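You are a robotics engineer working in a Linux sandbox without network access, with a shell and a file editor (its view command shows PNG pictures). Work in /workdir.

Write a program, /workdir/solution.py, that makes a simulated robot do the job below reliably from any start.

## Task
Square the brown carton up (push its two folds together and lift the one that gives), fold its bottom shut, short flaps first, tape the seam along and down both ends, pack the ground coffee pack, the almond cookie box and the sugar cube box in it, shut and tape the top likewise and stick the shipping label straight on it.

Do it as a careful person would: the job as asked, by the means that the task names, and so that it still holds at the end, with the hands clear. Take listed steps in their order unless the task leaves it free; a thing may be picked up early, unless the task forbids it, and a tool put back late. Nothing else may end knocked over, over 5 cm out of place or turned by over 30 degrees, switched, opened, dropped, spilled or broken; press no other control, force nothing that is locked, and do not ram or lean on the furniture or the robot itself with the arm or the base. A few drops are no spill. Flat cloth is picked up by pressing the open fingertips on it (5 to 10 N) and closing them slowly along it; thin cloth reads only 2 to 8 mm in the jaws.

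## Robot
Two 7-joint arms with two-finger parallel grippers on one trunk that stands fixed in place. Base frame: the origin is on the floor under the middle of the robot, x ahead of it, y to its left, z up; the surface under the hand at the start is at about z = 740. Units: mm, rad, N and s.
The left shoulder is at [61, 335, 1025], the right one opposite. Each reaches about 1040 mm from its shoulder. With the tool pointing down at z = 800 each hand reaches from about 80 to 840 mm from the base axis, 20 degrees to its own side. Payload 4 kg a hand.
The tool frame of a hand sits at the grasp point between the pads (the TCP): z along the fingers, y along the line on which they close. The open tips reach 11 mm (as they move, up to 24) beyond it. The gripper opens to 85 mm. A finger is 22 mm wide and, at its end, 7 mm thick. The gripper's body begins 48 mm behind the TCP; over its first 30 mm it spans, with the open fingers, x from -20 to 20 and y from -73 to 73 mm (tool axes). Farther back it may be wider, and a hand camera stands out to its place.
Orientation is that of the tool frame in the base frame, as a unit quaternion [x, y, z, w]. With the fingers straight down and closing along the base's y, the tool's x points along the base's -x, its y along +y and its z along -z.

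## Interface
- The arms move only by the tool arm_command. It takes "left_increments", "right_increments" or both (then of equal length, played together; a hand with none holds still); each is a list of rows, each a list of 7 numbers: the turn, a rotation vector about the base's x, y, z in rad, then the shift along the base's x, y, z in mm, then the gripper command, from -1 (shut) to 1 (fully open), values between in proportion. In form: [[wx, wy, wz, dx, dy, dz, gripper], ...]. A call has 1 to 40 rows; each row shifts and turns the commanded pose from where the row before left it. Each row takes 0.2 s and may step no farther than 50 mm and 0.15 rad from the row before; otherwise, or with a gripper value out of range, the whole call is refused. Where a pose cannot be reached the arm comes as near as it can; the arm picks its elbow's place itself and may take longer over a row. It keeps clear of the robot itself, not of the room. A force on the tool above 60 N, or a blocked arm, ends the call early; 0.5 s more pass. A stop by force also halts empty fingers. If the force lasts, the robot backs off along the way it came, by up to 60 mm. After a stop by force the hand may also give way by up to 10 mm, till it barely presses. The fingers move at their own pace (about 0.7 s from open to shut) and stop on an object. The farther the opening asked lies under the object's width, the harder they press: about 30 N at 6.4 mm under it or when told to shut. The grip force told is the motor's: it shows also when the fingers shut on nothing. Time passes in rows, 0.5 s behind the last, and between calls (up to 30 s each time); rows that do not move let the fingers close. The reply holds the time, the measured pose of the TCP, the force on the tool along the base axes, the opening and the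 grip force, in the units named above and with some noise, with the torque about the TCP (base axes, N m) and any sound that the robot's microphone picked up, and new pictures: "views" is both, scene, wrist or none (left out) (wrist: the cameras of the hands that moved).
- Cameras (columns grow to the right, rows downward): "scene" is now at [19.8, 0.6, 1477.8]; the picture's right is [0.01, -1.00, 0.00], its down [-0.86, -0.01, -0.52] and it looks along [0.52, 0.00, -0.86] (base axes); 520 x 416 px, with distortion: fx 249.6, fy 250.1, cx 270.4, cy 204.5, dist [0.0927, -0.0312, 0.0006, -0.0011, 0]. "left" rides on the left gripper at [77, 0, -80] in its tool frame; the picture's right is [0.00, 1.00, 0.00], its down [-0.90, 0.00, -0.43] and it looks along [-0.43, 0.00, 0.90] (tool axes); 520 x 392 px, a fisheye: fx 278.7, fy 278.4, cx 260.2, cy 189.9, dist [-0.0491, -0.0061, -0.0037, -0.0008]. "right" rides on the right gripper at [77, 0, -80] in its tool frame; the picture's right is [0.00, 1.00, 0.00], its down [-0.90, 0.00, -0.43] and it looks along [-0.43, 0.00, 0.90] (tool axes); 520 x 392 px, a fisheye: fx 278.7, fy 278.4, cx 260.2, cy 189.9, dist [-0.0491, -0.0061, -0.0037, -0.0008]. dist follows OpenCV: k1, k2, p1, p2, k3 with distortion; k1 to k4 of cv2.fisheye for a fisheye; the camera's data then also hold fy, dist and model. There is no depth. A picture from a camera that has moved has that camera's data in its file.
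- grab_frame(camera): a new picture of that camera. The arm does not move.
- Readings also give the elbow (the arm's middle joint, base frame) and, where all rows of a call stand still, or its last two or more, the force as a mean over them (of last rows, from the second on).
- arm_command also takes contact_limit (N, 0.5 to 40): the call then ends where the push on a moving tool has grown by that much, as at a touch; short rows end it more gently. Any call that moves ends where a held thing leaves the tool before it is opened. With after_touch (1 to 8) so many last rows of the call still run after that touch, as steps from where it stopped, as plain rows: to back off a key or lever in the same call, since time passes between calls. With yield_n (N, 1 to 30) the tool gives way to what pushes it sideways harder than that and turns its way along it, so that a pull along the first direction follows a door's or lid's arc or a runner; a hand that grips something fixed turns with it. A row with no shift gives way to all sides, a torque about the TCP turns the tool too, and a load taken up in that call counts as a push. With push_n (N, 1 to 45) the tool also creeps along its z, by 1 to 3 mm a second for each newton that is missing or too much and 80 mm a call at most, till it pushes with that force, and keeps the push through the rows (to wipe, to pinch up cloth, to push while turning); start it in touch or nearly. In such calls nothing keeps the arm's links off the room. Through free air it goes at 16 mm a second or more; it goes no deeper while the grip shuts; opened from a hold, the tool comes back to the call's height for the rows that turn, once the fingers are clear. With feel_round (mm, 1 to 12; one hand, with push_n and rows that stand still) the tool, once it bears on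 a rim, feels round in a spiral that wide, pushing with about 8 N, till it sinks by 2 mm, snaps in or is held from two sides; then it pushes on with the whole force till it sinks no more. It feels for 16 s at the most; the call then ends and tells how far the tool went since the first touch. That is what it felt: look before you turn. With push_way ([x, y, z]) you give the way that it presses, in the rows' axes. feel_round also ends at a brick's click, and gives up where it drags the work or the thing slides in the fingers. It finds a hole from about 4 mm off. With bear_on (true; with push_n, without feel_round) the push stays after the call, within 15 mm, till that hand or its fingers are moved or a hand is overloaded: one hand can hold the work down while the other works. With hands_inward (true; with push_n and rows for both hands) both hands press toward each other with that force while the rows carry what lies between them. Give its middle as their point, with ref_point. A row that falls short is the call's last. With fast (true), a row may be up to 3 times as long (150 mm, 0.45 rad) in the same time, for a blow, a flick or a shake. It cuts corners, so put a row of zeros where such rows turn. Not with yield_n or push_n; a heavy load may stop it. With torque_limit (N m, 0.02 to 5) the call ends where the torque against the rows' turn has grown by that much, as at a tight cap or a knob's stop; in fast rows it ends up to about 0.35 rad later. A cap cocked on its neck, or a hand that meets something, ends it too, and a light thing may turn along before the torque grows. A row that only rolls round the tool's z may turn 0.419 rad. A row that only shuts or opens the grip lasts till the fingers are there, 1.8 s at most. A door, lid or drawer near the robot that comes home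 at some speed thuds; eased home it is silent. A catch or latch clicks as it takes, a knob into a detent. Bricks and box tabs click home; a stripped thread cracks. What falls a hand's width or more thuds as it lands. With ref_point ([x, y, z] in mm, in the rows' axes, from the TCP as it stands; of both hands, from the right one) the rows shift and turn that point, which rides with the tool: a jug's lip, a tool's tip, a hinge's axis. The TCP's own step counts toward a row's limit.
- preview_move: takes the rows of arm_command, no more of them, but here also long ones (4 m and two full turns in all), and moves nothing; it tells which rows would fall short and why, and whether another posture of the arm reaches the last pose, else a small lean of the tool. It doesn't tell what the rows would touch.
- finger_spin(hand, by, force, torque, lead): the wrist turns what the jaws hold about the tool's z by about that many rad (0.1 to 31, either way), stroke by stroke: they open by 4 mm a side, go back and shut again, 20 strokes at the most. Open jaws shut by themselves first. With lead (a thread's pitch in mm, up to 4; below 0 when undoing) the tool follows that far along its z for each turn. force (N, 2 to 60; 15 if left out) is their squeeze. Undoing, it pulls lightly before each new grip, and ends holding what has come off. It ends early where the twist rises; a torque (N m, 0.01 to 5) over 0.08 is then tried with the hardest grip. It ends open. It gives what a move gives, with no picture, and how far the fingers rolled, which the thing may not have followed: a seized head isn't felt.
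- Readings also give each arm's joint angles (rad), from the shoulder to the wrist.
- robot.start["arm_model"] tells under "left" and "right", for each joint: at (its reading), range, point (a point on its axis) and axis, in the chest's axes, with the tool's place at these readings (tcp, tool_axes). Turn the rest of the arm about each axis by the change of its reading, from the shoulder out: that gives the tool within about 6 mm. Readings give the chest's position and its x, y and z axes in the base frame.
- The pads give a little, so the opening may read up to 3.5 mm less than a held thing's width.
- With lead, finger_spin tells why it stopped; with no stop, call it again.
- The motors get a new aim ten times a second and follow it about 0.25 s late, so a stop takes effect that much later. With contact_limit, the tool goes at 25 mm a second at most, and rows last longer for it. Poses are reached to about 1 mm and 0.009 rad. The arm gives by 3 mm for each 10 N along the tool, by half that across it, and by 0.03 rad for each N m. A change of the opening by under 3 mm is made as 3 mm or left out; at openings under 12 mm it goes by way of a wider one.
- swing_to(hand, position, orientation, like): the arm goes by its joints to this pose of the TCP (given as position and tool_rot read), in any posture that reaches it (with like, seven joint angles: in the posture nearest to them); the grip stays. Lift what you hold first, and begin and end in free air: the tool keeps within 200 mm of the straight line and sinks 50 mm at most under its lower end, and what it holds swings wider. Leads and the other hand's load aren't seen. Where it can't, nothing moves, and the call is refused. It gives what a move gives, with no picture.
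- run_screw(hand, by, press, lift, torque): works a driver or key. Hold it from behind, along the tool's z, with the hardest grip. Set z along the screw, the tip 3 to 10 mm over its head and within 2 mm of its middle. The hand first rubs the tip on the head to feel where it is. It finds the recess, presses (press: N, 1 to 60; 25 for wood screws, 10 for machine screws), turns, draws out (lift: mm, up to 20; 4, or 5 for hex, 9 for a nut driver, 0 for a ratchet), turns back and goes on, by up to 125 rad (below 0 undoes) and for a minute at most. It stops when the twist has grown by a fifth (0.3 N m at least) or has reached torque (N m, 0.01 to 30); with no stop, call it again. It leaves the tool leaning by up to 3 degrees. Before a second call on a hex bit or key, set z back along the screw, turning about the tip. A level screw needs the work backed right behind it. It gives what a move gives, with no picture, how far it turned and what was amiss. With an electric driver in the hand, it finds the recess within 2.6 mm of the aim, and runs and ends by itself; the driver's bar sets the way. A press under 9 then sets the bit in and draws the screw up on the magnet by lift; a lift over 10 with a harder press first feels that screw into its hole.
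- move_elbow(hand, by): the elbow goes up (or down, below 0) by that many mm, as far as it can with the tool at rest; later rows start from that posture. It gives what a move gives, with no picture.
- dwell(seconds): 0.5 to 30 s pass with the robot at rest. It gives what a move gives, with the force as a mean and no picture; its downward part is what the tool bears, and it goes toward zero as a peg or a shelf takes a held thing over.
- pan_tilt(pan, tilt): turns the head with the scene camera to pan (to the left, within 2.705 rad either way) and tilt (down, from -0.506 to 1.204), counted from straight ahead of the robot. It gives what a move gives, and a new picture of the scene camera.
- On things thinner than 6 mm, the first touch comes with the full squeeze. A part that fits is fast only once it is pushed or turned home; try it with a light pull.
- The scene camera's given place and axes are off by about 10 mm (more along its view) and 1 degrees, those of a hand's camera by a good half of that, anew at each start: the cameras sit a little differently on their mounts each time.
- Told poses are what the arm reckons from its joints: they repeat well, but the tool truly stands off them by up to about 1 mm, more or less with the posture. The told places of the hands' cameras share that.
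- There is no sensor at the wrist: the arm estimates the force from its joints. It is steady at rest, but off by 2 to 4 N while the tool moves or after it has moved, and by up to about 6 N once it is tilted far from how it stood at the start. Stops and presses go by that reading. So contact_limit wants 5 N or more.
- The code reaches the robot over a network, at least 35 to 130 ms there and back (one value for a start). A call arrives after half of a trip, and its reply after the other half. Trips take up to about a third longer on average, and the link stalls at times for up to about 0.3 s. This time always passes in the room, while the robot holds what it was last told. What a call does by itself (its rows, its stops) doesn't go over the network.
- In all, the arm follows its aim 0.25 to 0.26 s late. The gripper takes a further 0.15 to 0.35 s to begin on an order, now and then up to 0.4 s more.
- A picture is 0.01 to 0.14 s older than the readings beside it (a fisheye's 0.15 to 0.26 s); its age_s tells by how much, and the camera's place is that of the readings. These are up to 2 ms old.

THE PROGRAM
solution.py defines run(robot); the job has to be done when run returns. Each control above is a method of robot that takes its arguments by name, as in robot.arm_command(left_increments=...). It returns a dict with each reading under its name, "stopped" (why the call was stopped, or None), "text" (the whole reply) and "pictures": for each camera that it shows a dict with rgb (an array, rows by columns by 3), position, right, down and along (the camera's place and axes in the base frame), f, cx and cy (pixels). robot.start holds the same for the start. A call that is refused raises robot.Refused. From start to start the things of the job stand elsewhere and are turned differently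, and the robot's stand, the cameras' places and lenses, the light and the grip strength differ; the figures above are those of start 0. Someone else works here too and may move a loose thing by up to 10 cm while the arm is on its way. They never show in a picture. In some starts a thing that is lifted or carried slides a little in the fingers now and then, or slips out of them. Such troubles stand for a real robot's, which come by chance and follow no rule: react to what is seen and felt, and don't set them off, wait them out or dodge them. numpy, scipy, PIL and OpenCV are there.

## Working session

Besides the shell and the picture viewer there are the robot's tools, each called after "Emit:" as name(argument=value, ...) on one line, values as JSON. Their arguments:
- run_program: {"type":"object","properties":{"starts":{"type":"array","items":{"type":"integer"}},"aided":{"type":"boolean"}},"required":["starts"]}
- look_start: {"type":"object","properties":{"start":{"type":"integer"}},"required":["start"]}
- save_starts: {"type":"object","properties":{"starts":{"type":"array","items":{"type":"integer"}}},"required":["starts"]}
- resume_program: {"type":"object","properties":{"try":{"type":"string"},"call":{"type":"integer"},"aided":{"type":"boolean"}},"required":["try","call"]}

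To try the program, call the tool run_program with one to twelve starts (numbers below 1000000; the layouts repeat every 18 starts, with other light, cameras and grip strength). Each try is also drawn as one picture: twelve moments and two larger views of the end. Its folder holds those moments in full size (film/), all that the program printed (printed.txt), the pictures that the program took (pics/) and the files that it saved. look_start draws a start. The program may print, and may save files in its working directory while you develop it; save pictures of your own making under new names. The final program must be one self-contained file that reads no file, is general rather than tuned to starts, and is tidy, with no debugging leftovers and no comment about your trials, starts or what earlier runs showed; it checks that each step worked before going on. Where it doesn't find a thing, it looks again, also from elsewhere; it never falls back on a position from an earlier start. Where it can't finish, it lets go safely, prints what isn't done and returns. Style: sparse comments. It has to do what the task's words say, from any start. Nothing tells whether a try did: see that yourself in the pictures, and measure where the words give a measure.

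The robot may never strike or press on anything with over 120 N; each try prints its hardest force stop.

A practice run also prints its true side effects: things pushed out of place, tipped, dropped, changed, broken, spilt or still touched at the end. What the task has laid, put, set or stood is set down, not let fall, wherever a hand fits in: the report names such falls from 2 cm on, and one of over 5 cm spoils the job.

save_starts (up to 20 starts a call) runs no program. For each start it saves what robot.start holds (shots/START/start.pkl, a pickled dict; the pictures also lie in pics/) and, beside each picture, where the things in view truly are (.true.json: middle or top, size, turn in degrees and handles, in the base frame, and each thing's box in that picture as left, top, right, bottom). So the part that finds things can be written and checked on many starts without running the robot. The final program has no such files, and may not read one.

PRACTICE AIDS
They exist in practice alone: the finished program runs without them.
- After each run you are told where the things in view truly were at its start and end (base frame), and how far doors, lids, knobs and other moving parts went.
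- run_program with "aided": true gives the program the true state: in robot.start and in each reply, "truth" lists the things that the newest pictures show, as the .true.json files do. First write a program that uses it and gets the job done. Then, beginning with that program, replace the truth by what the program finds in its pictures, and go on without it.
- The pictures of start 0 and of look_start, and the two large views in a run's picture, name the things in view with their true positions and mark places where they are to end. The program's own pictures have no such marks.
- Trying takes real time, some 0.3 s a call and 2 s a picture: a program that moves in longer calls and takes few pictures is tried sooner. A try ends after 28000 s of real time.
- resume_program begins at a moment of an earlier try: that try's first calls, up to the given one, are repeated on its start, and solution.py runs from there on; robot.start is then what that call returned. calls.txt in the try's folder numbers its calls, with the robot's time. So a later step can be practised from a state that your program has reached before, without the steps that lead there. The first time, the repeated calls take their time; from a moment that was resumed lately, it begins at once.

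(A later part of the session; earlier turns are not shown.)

View /workdir/tmp/m.png

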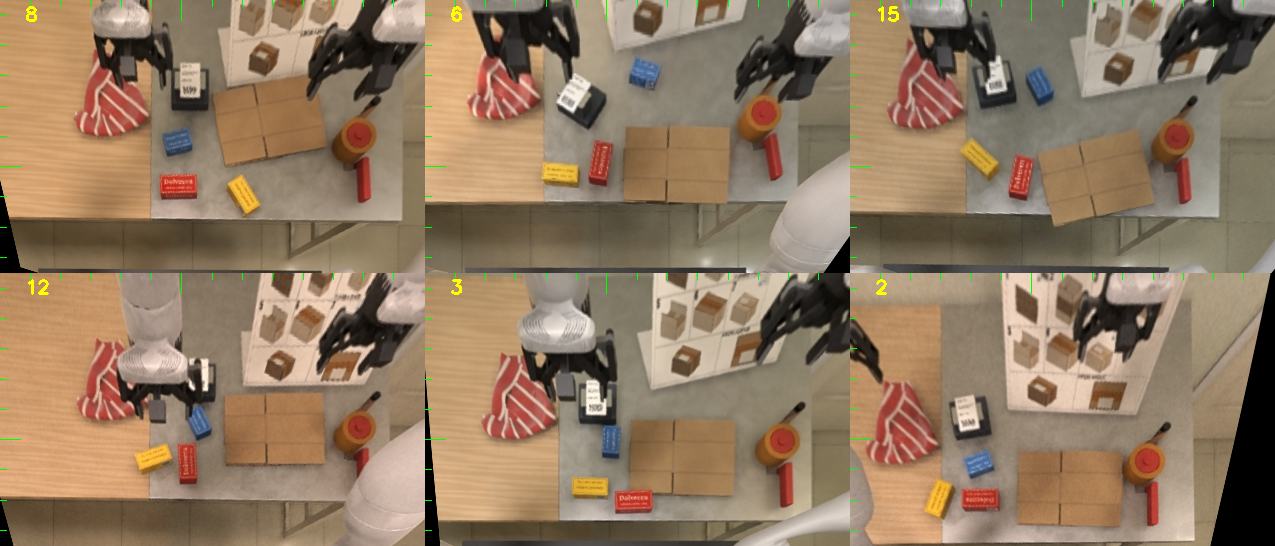

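```bash
cd /workdir && ls && wc -l src/* && cat src/00_base.py src/05_dbg.py src/10_arm.py
```

```text
__pycache__
build.sh
cutexp.py
dev
dv.py
ed.py
kmap.py
known.py
lg
lib.py
maps.py
maps2.py
mk.py
mock.py
mockall.sh
mont.py
pics
runs
shots
solution.py
src
start0
tl
tmp
tools_view.py
walls.py
  124 src/00_base.py
  137 src/05_dbg.py
   85 src/10_arm.py
  142 src/20_bot.py
   52 src/30_shapes.py
   86 src/45_truth.py
  173 src/50_paths.py
  134 src/60_plan.py
  430 src/70_job.py
 1363 total
"""Sets up a flat carton, tapes its bottom, packs three goods, tapes its top and labels it. Units: mm, degrees, N."""
import itertools
import math
import re

import cv2
import numpy as np
from scipy.spatial import ConvexHull
from scipy.spatial.transform import Rotation as Rot

X, Y, Z = np.eye(3)
HANDS = ("left", "right")
SIDE, OTHER = {"left": 1, "right": -1}, {"left": "right", "right": "left"}
SHOULDER = {h: np.array([61.0, 335 * s, 1025]) for h, s in SIDE.items()}
TABLE = 740.0
SAFE = 1030.0


class Trouble(Exception):
    """A step didn't work."""


class Slipped(Trouble):
    """The held thing left the hand."""


def vec(*a):
    return np.array(a, float)


def norm(v):
    return float(np.linalg.norm(v))


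def unit(v):
    return np.asarray(v, float) / norm(v)


def cosd(a):
    return math.cos(math.radians(a))


def sind(a):
    return math.sin(math.radians(a))


def wrap(a, period=360):
    return (a + period / 2) % period - period / 2


def rot(axis, deg):
    return Rot.from_rotvec(unit(axis) * math.radians(deg)).as_matrix()


def turn_between(a, b):
    return Rot.from_matrix(b @ a.T).as_rotvec()


class Place:
    """A pose on the table."""

    def __init__(self, x, y, yaw):
        c, s = cosd(yaw), sind(yaw)
        self.yaw, self.c, self.R = yaw, vec(x, y, TABLE), np.array([[c, -s, 0], [s, c, 0], [0, 0, 1]])
        self.e1, self.e2 = self.R[:, 0], self.R[:, 1]

    def at(self, a, b, z=0):
        return self.c + self.R @ (a, b, z)

    def put(self, points):
        return self.c + np.asarray(points, float) @ self.R.T

    def local(self, points):
        return (np.asarray(points, float) - self.c) @ self.R

    def moved(self, a, b, turn=0):
        return Place(*self.at(a, b)[:2], self.yaw + turn)

    def toward(self, other, k):
        return Place(*(self.c + (other.c - self.c) * k)[:2], self.yaw + wrap(other.yaw - self.yaw) * k)


def tool(z, x):
    """Tool axes with the fingers along z and the camera's side towards x."""
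    z = unit(z)
    x = unit(np.asarray(x, float) - z * np.dot(x, z))
    return np.column_stack([x, np.cross(z, x), z])


def tip(opening):
    """How far the fingertips reach beyond the TCP."""
    return math.sqrt(57.5**2 - (opening / 2 - 5.5)**2) - 33


def tips_at(R, point, opening, edge=0):
    """The pose (place, axes, opening) that has the fingertips' middle, or their edge along the tool's x, at point."""
    return np.asarray(point, float) - R @ (edge, 0, tip(opening)), R, opening


def touching(R, point, n, opening):
    """The pose in which the fingertips, pushing along n, just touch the plane through point."""
    return tips_at(R, point - n * (11 * abs(R[:, 0] @ n) + (opening / 2 + 7) * abs(R[:, 1] @ n)), opening)


def within_reach(h, point, R):
    """The axes R of a hand that points down, leaned towards its shoulder as far as it must to reach point."""
    way = (point - SHOULDER[h]) * (1, 1, 0)
    most = math.sqrt(680**2 - (point[2] - 755)**2)
    return rot(np.cross(way, Z), np.clip((norm(way) - most) / 4.5, 0, 40)) @ R


def reaching(h, pose):
    return pose[0], within_reach(h, pose[0], pose[1]), pose[2]


def shifted(pose, d):
    return (pose[0] + d, *pose[1:])


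def raised(pose, z=SAFE):
    return shifted(pose, Z * max(0, z - pose[0][2]))


FORWARD = tool(-Z, X)

import json, pickle, base64, sys, os, time, traceback
LOG, SEEN = open("log.txt", "w"), open("seen.jsonl", "w")
MOCK = [float(os.environ["MOCK_DROOP"])] if "MOCK_DROOP" in os.environ else None
RESUME, UNTIL, PEEK = None, 99, True
KNOWN, START = None, [-1]
np.set_printoptions(precision=2, suppress=True)


def dbg(*a):
    print(*a, file=LOG, flush=True)


class Counter:
    def __init__(self, robot):
        self.robot, self.start, self.Refused, self.calls = robot, robot.start, robot.Refused, 0

    def __getattr__(self, name):
        def call(**k):
            self.calls += 1
            COUNT[0] = self.calls
            return getattr(self.robot, name)(**k)
        return call


COUNT, JOB = [0], [None]


def dbg_robot(robot):
    pic = robot.start["pictures"]["scene"]
    START[0] = KNOWN["F"].get("%.2f%.2f" % (pic["cx"], pic["f"]), -1)
    return Counter(robot)


def dbg_where():
    f = sys._getframe()
    while f and not (isinstance(f.f_locals.get("self"), Job) and f.f_code.co_name not in ("<lambda>", "park", "look_over", "roll")):
        f = f.f_back
    return "%s:%d" % (f.f_code.co_name, f.f_lineno) if f else ""


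def dbg_call(b):
    r = b.last
    s = "#%d %s t=%.0f" % (COUNT[0], dbg_where(), r["t"])
    for h in HANDS:
        s += " |%s %s F%s w%.0f" % (h[0], ",".join("%.0f" % x for x in b.p[h]), ",".join("%.0f" % x for x in b.force[h]), b.width[h])
    if r.get("heard"):
        s += " heard=%s" % r["heard"]
    if r.get("stopped"):
        s += " STOP " + r["stopped"][11:].replace("the force on the tool changed by as much as was asked; the commanded pose now lies on the row's line, as far along as the tool got", "touch")
    dbg(s)
    dbg("        q", " | ".join(",".join("%.2f" % x for x in b.q[h]) + " e" + ",".join("%.0f" % x for x in r[h + "_elbow"]) + " g%.0f" % r[h + "_grip_force"] for h in HANDS))
    for line in r["text"].split("\n"):
        if "out of reach" in line:
            dbg("   SHORT", line.replace("out of reach, approached as far as the arm can", "")[:200])


def dbg_truth(r, tag, cam):
    T = {t["name"].replace("brown carton ", ""): t for t in r.get("truth", [])}
    if not MOCK:
        print(json.dumps({"call": COUNT[0], "tag": tag, "cam": cam, "truth": T, "hands": {k: v for k, v in r.items() if k.endswith(("position", "tool_rot", "grip_width"))}}), file=SEEN, flush=True)
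    return T


def dbg_line(T, tag):
    c = T.get("brown carton")
    s = "   T %s " % tag + ("c=%s yaw=%s tilt=%s " % (",".join("%.0f" % x for x in c["centre"]), c["yaw"], c["tilt"]) if c else "")
    s += " ".join("%s=%.0f" % ("".join(w[0] for w in n.split()[:2]), t["now"]) for n, t in sorted(T.items()) if "now" in t)
    if c and tag.startswith(("stow", "open", "label", "shut")):
        box = true_box(T)
        for n, t in T.items():
            if (n in GOODS or n == "shipping label") and norm(box.local(t["centre"])[:2]) < 130:
                s += " %s@%s,%d,%d" % (n.split()[1], ",".join("%.0f" % x for x in box.local(t["centre"])), wrap(t["yaw"] - box.yaw - 90, 180), t["tilt"])
    dbg(s)


def dbg_peek(b, tag, cam="scene"):
    if PEEK and not MOCK:
        T = dbg_truth(b.robot.grab_frame(camera=cam), "peek " + tag, cam)
        if T:
            dbg_line(T, tag)


def dbg_roller(b, gun, box, mark):
    A = b.R["right"] @ gun.R.T
    p = box.local(b.p["right"] + A @ (ROLLER - gun.p))
    dbg("   roller %.1f %.1f %.1f lean %.1f  aim %.1f %.1f  F %s" % (*p, math.degrees(math.atan2(-A[:, 0] @ box.e1, -A[2, 0])), mark[0], mark[1], np.round(b.force["right"] @ box.R, 1)))


def dbg_inspect(job, rim):
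    if MOCK or UNTIL > 20:
        return
    b, box = job.bot, job.box
    job.park("right")
    for R, eye in ((tool(-Z + box.e1 * 1.0, box.e1), box.at(-220, 0, rim + 200)), (tool(-Z - box.e1 * 0.1, box.e1), box.at(250, 0, rim + 130))):
        p = eye - R @ (77, 0, -80)
        try:
            b.travel({"right": [(p, R, 85)]}, settle=1)
        except Trouble:
            pass
        dbg_peek(b, "inspect", "right")


def dbg_route(b, routes, paths):
    pass


def dbg_stage(job, k, name):
    JOB[0] = job
    if RESUME:
        state = pickle.loads(base64.b64decode(RESUME))
        if k < state["k"]:
            return True
        if k == state["k"]:
            job.bot.robot.calls = COUNT[0] = state["calls"]
            job.places = {n: Place(*v) for n, v in state["places"].items()}
            job.box, job.droops = state["box"] and Place(*state["box"]), state["droops"]
            job.depth = ground({n: Place(*v) for n, v in state["first"].items()})
            job.first = state["first"]
            job.bot.aim, job.bot.grip = state["aim"], state["grip"]
            job.eyes.__dict__.update(state["eyes"])
    flat = {n: (*p.c[:2], p.yaw) for n, p in job.places.items()}
    if k == 1:
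        job.first = flat
    state = dict(k=k, calls=COUNT[0], places=flat, box=job.box and (*job.box.c[:2], job.box.yaw), droops=job.droops, first=getattr(job, "first", None),
                 aim=job.bot.aim, grip=job.bot.grip, eyes={a: v for a, v in job.eyes.__dict__.items() if a != "bot"})
    with open("stage%d.txt" % k, "w") as f:
        f.write(base64.b64encode(pickle.dumps(state)).decode())
    dbg("== %d %s  call %d t=%.0f" % (k, name, COUNT[0], job.bot.last["t"]), job.box and "box %.0f %.0f %.1f" % (*job.box.c[:2], job.box.yaw) or "")
    return k >= UNTIL


def dbg_fail(job, trouble):
    dbg("FAILED", trouble, "|", " ".join("%s:%d" % (f.name, f.lineno) for f in traceback.extract_tb(trouble.__traceback__)))
    dbg_peek(job.bot, "failed")
    for h in HANDS:
        dbg_peek(job.bot, "failed", h)


class Arm:
    """Kinematics of one arm, in the base frame."""

    def __init__(self, start, hand):
        m = start["arm_model"][hand]
        axes, chest = np.array(start["chest axes"], float).T, vec(*start["chest position"])
        self.side = SIDE[hand]
        self.at, self.range = vec(*m["at"]), np.array(m["range"])
        self.point = np.array(m["point"]) @ axes.T + chest
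        self.axis = np.array([unit(axes @ a) for a in m["axis"]])
        self.tcp = axes @ m["tcp"] + chest
        self.R = Rot.from_matrix(axes @ np.array(m["tool_axes"]).T).as_matrix()
        self.K = np.array([np.cross(np.eye(3), a) for a in self.axis])
        self.KK = self.K @ self.K

    def forward(self, q):
        d = (q - self.at)[:, None, None]
        turns = np.eye(3) + np.sin(d) * self.K + (1 - np.cos(d)) * self.KK
        R, t, points, axes = np.eye(3), np.zeros(3), np.zeros((7, 3)), np.zeros((7, 3))
        for i in range(7):
            points[i], axes[i] = R @ self.point[i] + t, R @ self.axis[i]
            R = R @ turns[i]
            t = points[i] - R @ self.point[i]
        return R @ self.tcp + t, R @ self.R, points, axes

    def inverse(self, p, R, q, rounds=40, fixed=None):
        q = np.array(q, float)
        for _ in range(rounds):
            tcp, Rq, points, axes = self.forward(q)
            e = np.concatenate([(p - tcp) / 300, cv2.Rodrigues(R @ Rq.T)[0][:, 0]])
            if e @ e < 2e-5:
                return q, True
            arm = (tcp - points) / 300
            J = np.hstack([axes[:, [1, 2, 0]] * arm[:, [2, 0, 1]] - axes[:, [2, 0, 1]] * arm[:, [1, 2, 0]], axes]).T
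            if fixed is not None:
                J[:, fixed] = 0
            dq = J.T @ np.linalg.solve(J @ J.T + 1e-3 * np.eye(6), e)
            q = np.clip(q + dq * min(1, 0.4 / max(np.abs(dq).max(), 1e-9)), self.range[:, 0], self.range[:, 1])
        return q, False

    def ease(self, q):
        """How far a posture is from the joints' ends, a straight wrist or shoulder, the table and the other arm."""
        tcp, _, (*_, elbow, _, _, _), _ = self.forward(q)
        room = np.minimum(q - self.range[:, 0], self.range[:, 1] - q) * [1, 1, 1, 3, 1, 2, 1]
        return min(room.min(), 0.25 + 0.6 * abs(q[5]), 0.04 + 0.55 * max(q[1], 0), (elbow[2] - 900) / 250,
                   (self.side * elbow[1] - min(110, self.side * tcp[1] + 140)) / 200)

    def follow(self, q, poses, floor=-1.0):
        """The least ease along a path that starts in posture q."""
        p, R = self.forward(q)[:2]
        worst = 9.0
        for p1, R1, *_ in poses:
            a = turn_between(R, R1)
            n = int(max(norm(p1 - p) / 90, norm(a) / 0.3)) + 1
            for k in range(1, n + 1):
                q, ok = self.inverse(p + (p1 - p) * k / n, cv2.Rodrigues(a * k / n)[0] @ R, q, 8)
                worst = min(worst, self.ease(q)) if ok else -1.0
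                if worst <= floor:
                    return worst
            p, R = p1, R1
        return worst

    def postures(self, p, R):
        """Postures that reach a pose, for several places of the elbow and both ways of the wrist."""
        for q3 in (-0.6, -0.3, -0.9, 0.0, -1.2, 0.3, -1.5):
            for q5, q7 in ((0, 0), (0, 2), (0, -2), (-1.8, 0), (1.8, 0), (-1.8, 2), (-1.8, -2)):
                q, ok = self.inverse(p, R, [-0.1, 0.7, q3, 1.7, q5, 1.1, q7], 25, fixed=2)
                if ok:
                    other = q * [1, 1, 1, 1, 1, -1, 1]
                    other[[4, 6]] -= math.pi * np.sign(q[[4, 6]])
                    yield from (q, other)
                    break

    def best(self, poses, near=None):
        """The ease and the first posture of the easiest way along a path, with a usual wrist and a posture like near preferred."""
        top, choice = -1.0, None
        for q in self.postures(*poses[0][:2]):
            share = (0.3 if q[5] < 0 else 1) * (1 if near is None else 1 - 0.06 * np.abs(q - near).max())
            ease = min(self.follow(q, poses, top / share if top > 0 else top), 0.5)
            score = ease * share if ease > 0 else ease
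            if score > top:
                top, choice = score, q
        return top, choice
```

```bash
cd /workdir && cat src/20_bot.py src/30_shapes.py src/45_truth.py
```

```text
def roll_of(h, R):
    """How a hand is rolled: 0 with its camera ahead, 90 with it outward, -180 with it towards the robot."""
    axis = np.cross(R[:, 2], -Z)
    x = R[:, 0] if norm(axis) < 1e-6 else rot(axis, math.degrees(math.atan2(norm(axis), -R[2, 2]))) @ R[:, 0]
    return wrap(SIDE[h] * math.degrees(math.atan2(x[1], x[0])) + 40) - 40


def rolled(h, roll):
    return rot(Z, SIDE[h] * roll) @ FORWARD


class Bot:
    """Moves the hands along paths of poses (place, axes, opening) and keeps the last readings."""

    def __init__(self, robot):
        self.robot = robot
        self.arm = {h: Arm(robot.start, h) for h in HANDS}
        self.p, self.R, self.q, self.force, self.width, self.aim = {}, {}, {}, {}, {}, {}
        self.heard = ""
        self.read(robot.start)
        self.grip = dict(self.width)

    def read(self, reply, loaded=()):
        """The hands in loaded keep their commanded pose, which a load may bend them away from."""
        self.last = reply
        self.heard += str(reply.get("heard", ""))
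        for h in HANDS:
            self.p[h], self.R[h] = vec(*reply[h + "_position"]), Rot.from_quat(reply[h + "_tool_rot"]).as_matrix()
            self.q[h], self.width[h] = vec(*reply[h + "_joint angles"]), reply[h + "_grip_width"]
            self.force[h] = vec(*reply.get(h + "_mean force", reply[h + "_wrist_force"]))
            if h not in loaded:
                self.aim[h] = (self.p[h], self.R[h])

    def pose(self, h):
        return (*self.aim[h], self.grip[h])

    def rows(self, paths, step, turn):
        """The pose of each row, the hands passing their paths' poses at the same time."""
        out = {h: [self.pose(h)] for h in paths}
        for k in range(max(map(len, paths.values()))):
            legs = {}
            for h, path in paths.items():
                (p, R, _), (p1, R1, opening) = out[h][-1], path[min(k, len(path) - 1)]
                legs[h] = (p, R, p1 - p, turn_between(R, R1), opening)
            n = math.ceil(max(max(norm(d) / step, norm(a) / turn, 0.5) for _, _, d, a, _ in legs.values()))
            for h, (p, R, d, a, opening) in legs.items():
                out[h] += [(p + d * i / n, cv2.Rodrigues(a * i / n)[0] @ R, opening) for i in range(1, n + 1)]
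        return {h: v[1:] for h, v in out.items()}

    def play(self, paths, step=49.0, turn=0.149, settle=0, touch=None, carrying=False):
        """Plays the paths together. With touch (N), tells whether they ended early on a touch."""
        todo = {h: v + v[-1:] * settle for h, v in self.rows(paths, step, turn).items()}
        while any(todo.values()):
            args = {"contact_limit": touch} if touch else {}
            for h, v in todo.items():
                args[h + "_increments"] = [[*map(float, turn_between(a[1], b[1])), *map(float, b[0] - a[0]), float(np.clip(b[2] / 42.5 - 1, -1, 1))]
                                           for a, b in zip([self.aim[h]] + v, v[:40])]
            reply = self.robot.arm_command(**args)
            stop, short = reply["stopped"] or "", "out of reach" in reply["text"]
            row = re.search(r"row (\d+)", stop)
            n = min(int(row[1]) if row else 40, len(v))
            for h, v in todo.items():
                self.aim[h], self.grip[h] = v[n - 1][:2], v[n - 1][2]
            self.read(reply, () if stop else [h for h in HANDS if not (short and h in todo)])
            dbg_call(self)
            if "left the tool" in stop:
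                if carrying is True or carrying and carrying + " hand" in stop:
                    raise Slipped("the held thing slipped out")
            elif "changed by" in stop:
                return True
            elif stop:
                raise Trouble("a hand ran into something")
            elif short and any(norm(self.p[h] - v[n - 1][0]) > 12 or norm(turn_between(self.R[h], v[n - 1][1])) > 0.12 for h, v in todo.items()):
                raise Trouble("a pose is out of reach")
            todo = self.rows({h: v[n - 1:] for h, v in todo.items()}, 49.9, 0.1499) if stop or short and n < len(v) else {h: v[n:] for h, v in todo.items()}
        return False

    def go(self, h, *poses, **how):
        return self.play({h: poses}, **how)

    def both(self, path, **how):
        return self.play({h: path(h) for h in HANDS}, **how)

    def shift(self, h, d, **how):
        return self.go(h, shifted(self.pose(h), d), **how)

    def jaws(self, h, opening, settle=4):
        self.go(h, (*self.aim[h], opening), settle=settle)
        return self.width[h]

    def route(self, h, path, height, wide):
        """A way through the free air to a path, nearer to the shoulder if need be, and the ease of both."""
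        up, over = raised(self.pose(h), height), raised(path[0], height)
        a, b = roll_of(h, up[1]), roll_of(h, over[1])
        half = cv2.Rodrigues(turn_between(up[1], over[1]) / 2)[0] @ up[1] if abs(a - b) < 100 else rolled(h, (a + b) / 2)
        mid = (up[0] + over[0]) / 2 + Y * SIDE[h] * wide * (abs(a - b) > 60)
        ways = []
        for pull in (0, 80, 160):
            way = [up, (mid + unit((SHOULDER[h] - mid) * (1, 1, 0)) * pull, half, over[2]), over]
            ways.append((self.arm[h].follow(self.q[h], way + list(path)), way))
            if ways[-1][0] >= 0.15:
                break
        return max(ways, key=lambda w: w[0])

    def swing(self, h, pose, q):
        self.read(self.robot.swing_to(hand=h, position=pose[0].tolist(), orientation=Rot.from_matrix(pose[1]).as_quat().tolist(), like=q.tolist()), [OTHER[h]])
        dbg_call(self)

    def travel(self, paths, height=SAFE, **how):
        """Brings each hand through the free air to the first pose of its path, in a posture that suits the whole path."""
        routes, swings = {}, {}
        for h, path in paths.items():
            now, routes[h] = self.route(h, path, height, 60 * (len(paths) > 1))
            if now < 0.15:
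                up, _, over = routes[h]
                ease, q = self.arm[h].best([over, *path], self.q[h])
                dbg("   posture", h, "%.2f -> %.2f" % (now, ease), q)
                if ease > now + 0.03:
                    if self.arm[h].follow(self.q[h], routes[h]) < 0.035 or q[5] * self.q[h][5] < 0:
                        routes[h], over = [raised(up, SAFE + 60)], raised(over, SAFE + 60)
                    swings[h] = (over, self.arm[h].inverse(*over[:2], q)[0])
        if swings:
            self.play({h: routes[h][:1] for h in paths}, **how)
            for h in sorted(paths, key=lambda h: -norm(paths[h][0][0] - self.p[OTHER[h]])):
                if routes[h][1:]:
                    self.go(h, *routes[h][1:], **how)
                if h in swings:
                    over, q = swings[h]
                    try:
                        self.swing(h, over, q)
                    except self.robot.Refused:
                        dbg("   REFUSED")
                        near = (vec(400, 330 * SIDE[h], SAFE + 70), over[1])
                        self.swing(h, near, self.arm[h].inverse(*near, q, 80)[0])
                        self.go(h, over, **how)
        self.play({h: ([] if swings else routes[h]) + [paths[h][0]] for h in paths}, **how)
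        self.aim.update({h: (self.p[h], self.R[h]) for h in paths})

    def wait(self, seconds):
        self.read(self.robot.dwell(seconds=seconds), HANDS)


def block(a0, a1, b0, b1, z0, z1):
    return vec(*itertools.product((a0, a1), (b0, b1), (z0, z1)))


def drum(a, b, r, z0, z1, n=16):
    return vec(*[(a + r * cosd(t), b + r * sind(t), z) for t in np.arange(n) * 360 / n for z in (z0, z1)])


GOODS = {"ground coffee pack": (115, 58, 40), "almond cookie box": (110, 52, 38), "sugar cube box": (85, 55, 30)}
BULK = {
    "flat carton": [block(-100, 241, -121, 121, 0, 13)],
    "tape gun": [drum(33, 10, 56, 0, 58, 8), block(60, 154, -63, -15, 0, 58), block(-153, -20, -29, -5, 0, 50)],
    "label": [block(-25, 86, -60, 60, 0, 77), block(-51, 0, -30, 30, 70, 77)],
    "leaflet": [np.vstack([block(0, 193, -210, 210, 0, 25), block(180, 193, -210, 210, 0, 265)])],
    "open carton": [np.vstack([block(-104, 104, -74, 74, 0, 178), block(-104, 104, -128, 128, 150, 165)])],
    **{name: [block(-a / 2, a / 2, -b / 2, b / 2, 0, c)] for name, (a, b, c) in GOODS.items()},
}


def outline(a0, a1, b0, b1, z, spacing=25):
    a, b = (np.linspace(lo, hi, int((hi - lo) / spacing) + 2) for lo, hi in ((a0, a1), (b0, b1)))
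    return vec(*[(i, j, z) for i in a for j in (b0, b1)], *[(i, j, z) for j in b[1:-1] for i in (a0, a1)])


def hand_points(pose):
    """Points on the hand's hull: fingers, knuckles, camera and wrist."""
    p, R, opening = pose
    w = opening / 2
    cuts = ((0, -11, 11, w + 7), (30, -11, 11, w + 12), (35, -20, 20, w + 17), (60, -20, 20, min(73, w + 40)), (95, -20, 20, min(73, w + 61)),
            (105, -58, 97, 22), (145, -58, 97, 22), (145, -45, 45, 45), (215, -45, 45, 45), (285, -45, 45, 45))
    points = np.vstack([outline(x0, x1, -y, y, tip(opening) - back, 45) for back, x0, x1, y in cuts])
    return p + points @ R.T


class Room:
    """The things on the table, as obstacles."""

    def __init__(self, places):
        self.planes = [ConvexHull(place.put(part)).equations for name, place in places.items() for part in BULK[name]]

    def gap(self, points):
        """The least distance of each set of points (the last but one axis) from the things."""
        return np.min([(points @ e[:, :3].T + e[:, 3]).max(-1).min(-1) for e in self.planes], 0)


def ground(places):
    """A function for how deep points lie within the part of the table that the things show to be there."""
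    feet = [place.put(block(-60, 200, -50, 50, 0, 0) if name == "flat carton" else np.vstack(BULK[name])) for name, place in places.items()]
    e = ConvexHull(np.vstack(feet)[:, :2]).equations
    return lambda points: -(points[..., :2] @ e[:, :2].T + e[:, 2]).max(-1)


def true_place(name, T):
    if name == "flat carton":
        t = T.get("brown carton")
        return t and Place(*t["centre"][:2], t["yaw"])
    t = T.get({"tape gun": "red tape gun", "label": "shipping label", "leaflet": "carton leaflet"}.get(name, name))
    if not t:
        return None
    if name == "leaflet":
        return Place(*t["centre"][:2], t["yaw"] + 90).moved(-96, 0)
    return Place(*t["centre"][:2], t["yaw"] + 90 * (name == "label"))


def true_box(T, lying=False):
    f = T.get("brown carton")
    if not f:
        return None
    yaw = wrap(f["yaw"] + 90 * lying, 180)
    walls = [t for n, t in T.items() if n.endswith("wall")]
    if lying and walls:
        yaw = wrap(math.degrees(math.atan2(*walls[0]["axis"][1::-1])), 180)
    return Place(*f["centre"][:2], yaw).moved(0, -72)


class Eyes:
    """Stand-in that takes the pictures but reads the truth."""

    def __init__(self, bot):
        self.bot = bot

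    def truth(self, cams, tag):
        T = {}
        for cam in cams:
            T.update(dbg_truth(self.bot.robot.grab_frame(camera=cam), tag, cam))
        return T

    def calibrate(self):
        self.truth(HANDS, "calibrate")

    def survey(self):
        T = self.truth(["scene"], "survey")
        T = {**KNOWN["K"][str(START[0] % 18)], **{t["name"]: t for t in self.bot.robot.start["truth"]}, **T}
        places = {n: true_place(n, T) for n in BULK if n != "open carton"}
        dbg("   missing", [n for n, p in places.items() if p is None])
        return {n: p for n, p in places.items() if p}

    def closer(self, h, places):
        T = self.truth([h], "closer")
        eye = self.bot.p[h] + X * 77
        return {n: true_place(n, T) or p for n, p in places.items() if -330 < (middle(n, p) - eye)[0] < 40 and abs((middle(n, p) - eye)[1]) < 230}

    def find(self, name, guess, cams):
        if MOCK:
            return guess
        p = true_place(name, self.truth(cams, "find " + name)) or true_place(name, self.truth(["scene"], "find " + name)) or guess
        return p.moved(0, 0, 180 * round(wrap(guess.yaw - p.yaw) / 180))

    def search(self, name):
        return true_place(name, self.truth(["scene"], "search " + name))

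    def carton(self, state, guess, cam):
        if MOCK:
            return guess
        T = self.truth([cam, "scene"], "carton " + state)
        dbg_line(T, state)
        box = true_box(T, state == "lying")
        if box:
            dbg("   box off by", np.round(guess.local(box.c)[:2], 1), "%.1f" % (box.yaw - guess.yaw))
        return box or guess

    def held(self, h, name):
        self.truth([h], "held " + name)

    def gun(self, guess):
        if MOCK:
            return Gun(GUN_GRIP - X * 0.4 * MOCK[0], MOCK[0])
        t = self.truth(["right"], "gun").get("red tape gun") or self.truth(["scene"], "gun").get("red tape gun")
        if not t:
            return guess
        R, p = self.bot.R["right"], self.bot.p["right"]
        c, h = R.T @ (vec(*t["centre"]) - p), R.T @ (vec(*t["handles"][0]) - p)
        droop = math.degrees(math.atan2((c - h)[2], (c - h)[0]))
        g = -Gun(droop=droop).R @ c
        dbg("   gun droop %.1f grip" % droop, np.round(g, 1))
        return Gun(vec(g[0], -17, g[2]), droop)
```

```bash
cd /workdir && cat src/50_paths.py src/60_plan.py
```

```text
STAND_HOLD, FLIP_HOLD = ((52, 0), 35), ((0, 18), 45)
RIM_UP, RIM_DOWN, FLOOR, SHOVE, SPLAY = 106, 172, 8, 165, 60


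def press_pose(h, flat, turn, z):
    """Shut fingertips over the flat carton, the two hands side by side on a line turned against its length."""
    line = flat.moved(70, 0, turn)
    point = line.at(-90 * SIDE[h], 0, z)
    return touching(within_reach(h, point * (1, 1, 0) + Z * 860, tool(-Z, line.e2)), point, -Z, 0)


def lifter_axes(flat, angle):
    return rot(flat.e2, -np.interp(angle, (40, 85), (0, 20))) @ tool(-Z, flat.e1)


def lifter_pose(flat, angle, reach=193, back=0):
    """The left fingertips at the rim of the front wall, which stands at that angle on its hinge."""
    return tips_at(lifter_axes(flat, angle), flat.at(100 - back - reach * cosd(angle), 0, 3 + reach * sind(angle)), 50, 11)


def blocker_pose(flat, lean, gap, back=0):
    """The right fingertips behind the right fold."""
    R = tool(-Z * cosd(lean) - flat.e1 * sind(lean), -flat.e1)
    return tips_at(R, flat.at(240 - back + gap, 0, 2 + 22 * sind(lean)), 50, 11)


def opening_paths(flat):
    """Both hands from the folds to where the front wall stands upright; the carton slides to the left meanwhile."""
    left, right = [], []
    for a in (0, 3, 6, 10, *range(15, 90, 5), 89):
        k = np.clip((a - 25) / 55, 0, 1)
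        left.append(lifter_pose(flat, a, 193, SHOVE * k))
        right.append(blocker_pose(flat, 46 * k, -5 + 7 * k, SHOVE * k))
    for a, gap in ((94, 6), (99, 14), (103, 26), (105, 45)):
        left.append(lifter_pose(flat, a, 193 + (a - 89) * 0.3, SHOVE))
        right.append(blocker_pose(flat, 46, gap, SHOVE))
    right += [shifted(right[-1], flat.e1 * a + Z * z) for a, z in ((40, 30), (120, 130), (150, 225))]
    return {"left": left + left[-1:] * 3, "right": right}


def bending_pose(flat, angle, lift=0):
    """The right fingertips on the top wall of the tube, close to its left fold."""
    along = np.interp(angle, (105, 114, 122, 129), (121, 128, 128, 120)) - SHOVE - 200 * cosd(angle)
    return tips_at(tool(-Z - flat.e1 * 1.6, -flat.e1), flat.at(along, 0, 6.5 + lift + 200 * sind(angle)), 50, -11)


def clamp_pose(h, box, z, roll, gap, hold, most):
    """A hand flat on a long wall. The carton's middle is z over the table; roll is 0 upright, 90 lying, 180 bottom up.
    hold is the hands' place across the carton and towards its top, most how steeply they come down on it when it stands."""
    inward, up, slope = -SIDE[h] * box.e2, Z * cosd(roll) + box.e1 * sind(roll), most * cosd(roll)
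    grip = box.at(0, 0, z) + np.cross(up, box.e2) * hold[0] + up * hold[1]
    edge = math.copysign(11, slope)
    gap *= 1 + 3 * sind(slope)**2 * (gap < 0)
    return tips_at(tool(inward * cosd(slope) - up * sind(slope), up), grip + up * edge - inward * (74 + gap), 60, edge)


def standing_path(h, tube, spot, gap):
    path = [clamp_pose(h, tube, z, 90, gap, *STAND_HOLD) for z in (104, 210)]
    return path + [clamp_pose(h, tube.toward(spot, k * k), 210, 90 + 90 * k, gap, *STAND_HOLD) for k in np.linspace(0, 1, 13)[1:]]


def flipping_path(h, box, spot, gap):
    """The carton is turned over in the air before the robot, where both wrists have room."""
    air = Place(450, -130, 3)
    path = [clamp_pose(h, box, z, 180, gap, *FLIP_HOLD) for z in (121, 215)]
    for k in np.linspace(0, 1, 25)[1:]:
        there = min(1, 3.5 * k, 3.5 * (1 - k))
        path.append(clamp_pose(h, (box if k < 0.5 else spot).toward(air, there), 215 + 30 * there, 180 - 180 * k, gap, *FLIP_HOLD))
    return path


class Flap:
    """A hand's poses on a flap that it bends by some angle from upright, away from out. The hand leans to its own side."""

    def __init__(self, h, box, hinge, out, opening, reach, leans):
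        self.side, self.across, self.hinge, self.out, self.opening, self.reach, self.leans = SIDE[h], box.e2, hinge, out, opening, reach, leans

    def pose(self, angle, lift=0):
        R = tool(-Z - self.across * self.side * np.interp(angle, (-45, 15), self.leans), -self.across)
        n, along = -Z * sind(angle) - self.out * cosd(angle), Z * cosd(angle) - self.out * sind(angle)
        return touching(R, self.hinge + along * self.reach - n * (4 + lift), n, self.opening)

    def approach(self, splay):
        """The way to the outer face of a flap that stands out by up to splay."""
        pose = self.pose(-splay, 18 - splay / 6)
        return [shifted(pose, self.out * splay * 0.45 + Z * 70), shifted(pose, self.out * splay * 0.45), pose]


def short_flaps(box, rim):
    return {h: Flap(h, box, box.at(-100 * s, -8 * s, rim - 4), -box.e1 * s, 0, 46, (0.38, 0.38)) for h, s in SIDE.items()}


def long_flaps(box, rim):
    return {h: Flap(h, box, box.at(0, 70 * s, rim), box.e2 * s, 60, 50, (0.75, 1.2)) for h, s in SIDE.items()}


def spread_flaps(box, rim):
    return {h: Flap(h, box, box.at(0, 74 * s, rim), -box.e2 * s, 30, 48, (0.4, 0.4)) for h, s in SIDE.items()}


def span_pose(box, rim):
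    """The open left hand across the seam, one finger on each long flap."""
    return tips_at(tool(-Z, -box.e1), box.at(-50, 0, rim + 4), 85)


def side_pose(box, rim):
    """The left hand on the left rim of the shut carton, clear of the seam."""
    return tips_at(tool(-Z - box.e2 * 0.9, -box.e2), box.at(0, 60, rim + 11), 85)


ROLLER, ROLLER_R = vec(141, -50, 0), 12.5
GUN_GRIP, FAR_LEAN, NEAR_LEAN = vec(-43, -17, 1), -12, -51


class Gun:
    """The tape gun as the right hand holds it: the TCP's place and axes in the gun's frame."""

    def __init__(self, p=GUN_GRIP, droop=0):
        self.p, self.droop, self.R = p, droop, rot(Y, -droop) @ FORWARD

    def pose(self, box, a, z, lean, b=0):
        """The hand's pose with the roller at that place of the carton; lean 0 is nose down, below 0 nose ahead."""
        nose, back = -Z * cosd(lean) - box.e1 * sind(lean), box.e1 * cosd(lean) - Z * sind(lean)
        A = np.column_stack([nose, back, np.cross(nose, back)])
        return box.at(a, b, z) + A @ (self.p - ROLLER), A @ self.R, 0

    def roller(self, p, R):
        return p + R @ self.R.T @ (ROLLER - self.p)

    def course(self, box, top, lean):
        """The outline of the whole run, from beside the far wall to the cut."""
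        marks = ((135, top + 70, -25, -100), (140, top + 20, -25), (140, top - 50, lean), (112, top - 50, lean), (112, top + 8, lean),
                 (0, top + 8, lean), (-110, top + 8, -51), (-110, top - 64, -51), (-110, top - 52, -38), (-135, top - 55, -38), (-135, top - 30, -30, -120))
        return [self.pose(box, *m) for m in marks]


def label_poses(label, goal, top, angle):
    """The left hand level beside the label's free end, on it, and holding it just over the goal."""
    d = rot(Z, -angle) @ X
    R, corner = tool(d, np.cross(Z, d)), -39 * X - 12 * d
    take = [(label.put(corner + Z * 75 - d * back), label.R @ R, 30) for back in (68, 24)]
    return *take, tips_at(goal.R @ R @ rot(X, 15), goal.put(corner + Z * (top + 10)), 0)


def dipped(pose, lift, angle):
    """A level hand's pose, lifted and with its fingers turned down."""
    return pose[0] + Z * lift, pose[1] @ rot(X, angle), pose[2]


def overlook_pose(box, top):
    """The right hand with its camera straight over the carton."""
    R = tool(-Z + box.e1 * 0.2, box.e1)
    return box.at(25, 0, top + 235) - R @ (77, 0, -80), R, 85


def grasp_pose(place, size, lift=0):
    """A hand on one of the goods, leaning so that its camera and its back stand out equally far."""
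    R = tool(-Z + place.e1 * 0.17, place.e1)
    return (*tips_at(R, place.at(3, 0, size[2] - 22 + lift), size[1])[:2], size[1] + 18)


def drag_pose(R, place, size, lift):
    return touching(R, place.at(0, 0, size[2] + lift), -Z, 0)


def stow_pose(box, size, along, level):
    """A hand with one of the goods in the carton, leaning away from the nearer end."""
    place = box.moved(along, 0, -90)
    p, R, opening = grasp_pose(place, size)
    lean, middle = rot(box.e2, -along / 3), place.at(0, 0, size[2] / 2)
    return middle + lean @ (p - middle) + Z * (level + size[1] / 2 * sind(abs(along) / 3)), lean @ R, opening


def first_easy(arms, ranked, paths, enough=0.2, tries=14):
    """The first of the ranked (cost, place) whose paths the arms manage well, else the best of them."""
    top, choice = -9.0, None
    for cost, place in ranked[:tries]:
        ease = 9.0
        for h, path in paths(place):
            ease = min(ease, arms[h].best(path)[0])
            if ease <= top:
                break
        dbg("   try %.0f %.0f %.0f cost %.0f ease %.2f" % (*place.c[:2], place.yaw, cost, ease))
        if ease > top:
            top, choice = ease, place
        if ease > enough:
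            break
    if choice is None:
        raise Trouble("there is no room to work in")
    return choice


def spaced(ranked):
    """The ranked places without those that lie close to a better one."""
    out = []
    for cost, place in sorted(ranked, key=lambda r: r[0]):
        if all(norm(place.c - p.c) + 4 * abs(place.yaw - p.yaw) > 28 for _, p in out):
            out.append((cost, place))
        if len(out) == 60:
            break
    return out


def squaring_place(arms, places):
    """Where the flat carton has to lie so that both hands fit at its folds."""
    flat = places["flat carton"]
    room, depth = Room({k: v for k, v in places.items() if k != "flat carton"}), ground(places)
    zero = Place(0, 0, 0)
    poses = [lifter_pose(zero, 0, 207), blocker_pose(zero, 0, 7), *opening_paths(zero)["right"][6:20:3]]
    hands = zero.local(np.vstack([hand_points(p) for p in poses]))
    hands = hands[hands[:, 2] < 90]
    rim, walls = outline(-100, 241, -121, 121, 5), block(-60, 200, -45, 45, 0, 0)
    centre = flat.at(70, 0)
    options = [flat] + [Place(centre[0] + dx, centre[1] + dy, yaw).moved(-70, 0)
                        for dx in range(-240, 181, 20) for dy in range(-90, 91, 10) for yaw in range(-120, -59, 6)]
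    ranked = []
    for group in (options[i:i + 200] for i in range(0, len(options), 200)):
        fingers, edges = (room.gap(np.array([o.put(points) for o in group])) for points in (hands, rim))
        inside = depth(np.array([o.put(walls) for o in group])).min(-1)
        for o, f, e, d in zip(group, fingers, edges, inside):
            x, y, _ = o.at(70, 0)
            cost = 4 * max(0, 14 - f) + 20 * max(0, 4 - f) + 3 * max(0, -d) + 0.05 * abs(o.yaw + 88)**1.7 + 0.3 * max(0, 380 - x)
            cost += 0.8 * max(0, norm((o.at(140 - SHOVE, 0) - (61, 335, TABLE))) - 700)
            if o is not flat:
                cost += 15 + 5 * max(0, 10 - e) + 0.08 * norm(o.at(70, 0) - centre) + 0.1 * abs(o.yaw - flat.yaw)
            ranked.append((cost, o))
    least = min(4, room.gap(flat.put(rim))) - 6
    ranked = spaced((cost + 6 * max(0, least - room.gap(np.vstack([slide_place(flat, o, k).put(rim) for k in np.linspace(0, 1, 9)]))), o)
                    for cost, o in sorted(ranked, key=lambda r: r[0])[:250])

    def paths(o):
        tube = o.moved(170 - SHOVE, 0, 90)
        yield "left", opening_paths(o)["left"][::8]
        yield "right", opening_paths(o)["right"][::8] + [bending_pose(o, 100, 30), bending_pose(o, 129)]
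        for h in HANDS:
            yield h, [clamp_pose(h, tube, z, 90, gap, *STAND_HOLD) for z, gap in ((200, 45), (104, 45), (104, -6), (210, -6))]
    return first_easy(arms, ranked, paths)


def slide_place(flat, goal, k):
    return flat.moved(70, 0).toward(goal.moved(70, 0), k).moved(-70, 0)


def working_place(arms, places, depth, rim, droops):
    """Where the carton has to stand: clear of the things, its seam in the direction that suits the arm with the gun."""
    room, zero = Room(places), Place(0, 0, 0)
    poses = [clamp_pose(h, zero, z, roll, gap, *hold) for h in HANDS for gap in (0, 30)
             for z, roll, hold in ((121, 180, STAND_HOLD), (121, 180, FLIP_HOLD), (55, 0, FLIP_HOLD))]
    hands = zero.local(np.vstack([hand_points(p) for p in poses]))
    hands = hands[hands[:, 2] < 110]
    gun = np.vstack([drum(112, 0, 32, rim - 60, rim - 30, 8), drum(150, 0, 32, rim - 60, rim - 30, 8), drum(200, 0, 30, rim + 20, rim + 90, 8)])
    body = outline(-104, 104, -74, 74, 5)
    ranked = []
    for x, y in itertools.product(range(400, 611, 10), range(-330, -89, 10)):
        yaw = math.degrees(math.atan2(y + 345, x - 60)) - (x - 480) * 0.065 + np.interp(np.mean(droops), (0, 17, 35), (-5, 0, 4))
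        o = Place(x, y, yaw)
        near = min(room.gap(o.put(hands)), room.gap(o.put(gun)))
        cost = 2 * max(0, 45 - room.gap(o.put(body))) + 3 * max(0, 15 - near) + 20 * max(0, 3 - min(near, room.gap(o.put(body)) - 8))
        cost += 0.3 * max(0, 110 - room.gap(o.put(body))) * (rim == RIM_UP)
        cost += 4 * max(0, 85 - depth(o.c)) + 0.15 * math.hypot(x - 470, y + 210) + 0.5 * max(0, math.hypot(x - 61, y - 335) - 715)
        ranked.append((cost, o))

    def paths(o):
        for droop in droops:
            yield "right", Gun(GUN_GRIP - X * droop * 0.4, droop).course(o, rim + 4, FAR_LEAN)
        yield "left", [*long_flaps(o, rim)["left"].approach(SPLAY if rim == RIM_UP else 30), span_pose(o, rim)]
    return first_easy(arms, spaced(ranked), paths, 0.15)


def grasping(arms, room, place, size):
    """The hand, and the thing's place turned to suit it, for taking one of the goods and lifting it; None if it lies badly."""
    a, b, _ = vec(*size) / 2
    if room.gap(place.put(np.vstack([outline(-a, a, -b, b, z) for z in (72, 110, 150, 175)]))) < 8:
        return None
    options = []
    for h, turned in itertools.product(HANDS, (place, place.moved(0, 0, 180))):
        path = [grasp_pose(turned, size, z) for z in (200, 130, 65, 0)]
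        away = norm((path[0][0] - path[0][1][:, 2] * 270 - SHOULDER[h]) * (1, 1, 0))
        if away < 700 and room.gap(np.vstack([hand_points(p) for p in path])) > 6:
            options.append((away + abs(roll_of(h, path[0][1]) + 50 * SIDE[h]) + 150 * (h == "right"), h, turned, path))
    return next(((h, turned) for _, h, turned, path in sorted(options, key=lambda o: o[0]) if arms[h].best(path)[0] > 0.08), None)


def dragging(arms, room, depth, place, size):
    """The hand, its axes and the shift with which one of the goods can be dragged to where it can be taken."""
    body = outline(-size[0] / 2, size[0] / 2, -size[1] / 2, size[1] / 2, 12)
    least = min(8, room.gap(place.put(body)) - 1)
    for length, heading in itertools.product((30, 55, 80, 110, 150), (180, 150, 210, 120, 240, 90, 270, 60, 300, 30, 330, 0)):
        d = vec(cosd(heading), sind(heading), 0) * length
        goal = Place(*(place.c + d)[:2], place.yaw)
        if depth(goal.c) < min(depth(place.c), 10) or min(room.gap(place.put(body) + d * k) for k in (0.25, 0.5, 0.75, 1)) < least:
            continue
        if not grasping(arms, room, goal, size) or not grasping(arms, room, Place(*(goal.c - unit(d) * 12)[:2], place.yaw), size):
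            continue
        options = []
        for h, roll, lean in itertools.product(HANDS, (0, -45, 45, -90, 90), (0 * X, X, -X, Y, -Y)):
            R = within_reach(h, place.at(0, 0, 130), tool(-Z + lean * 0.45, rolled(h, roll)[:, 0]))
            path = [drag_pose(R, p, size, z) for p, z in ((place, 150), (place, 70), (place, 0), (goal, 0), (goal, 70), (goal, 150))]
            gap = min(room.gap(np.vstack([hand_points(p) for p in path])), 20)
            if gap > 5:
                options.append((norm(place.c - SHOULDER[h]) / 10 + 15 * norm(lean) + abs(roll) / 10 - 2 * gap, h, R, path))
        for _, h, R, path in sorted(options, key=lambda o: o[0])[:6]:
            if arms[h].best(path)[0] > 0.08:
                return h, R, d
    raise Trouble("one of the goods is out of reach")
```

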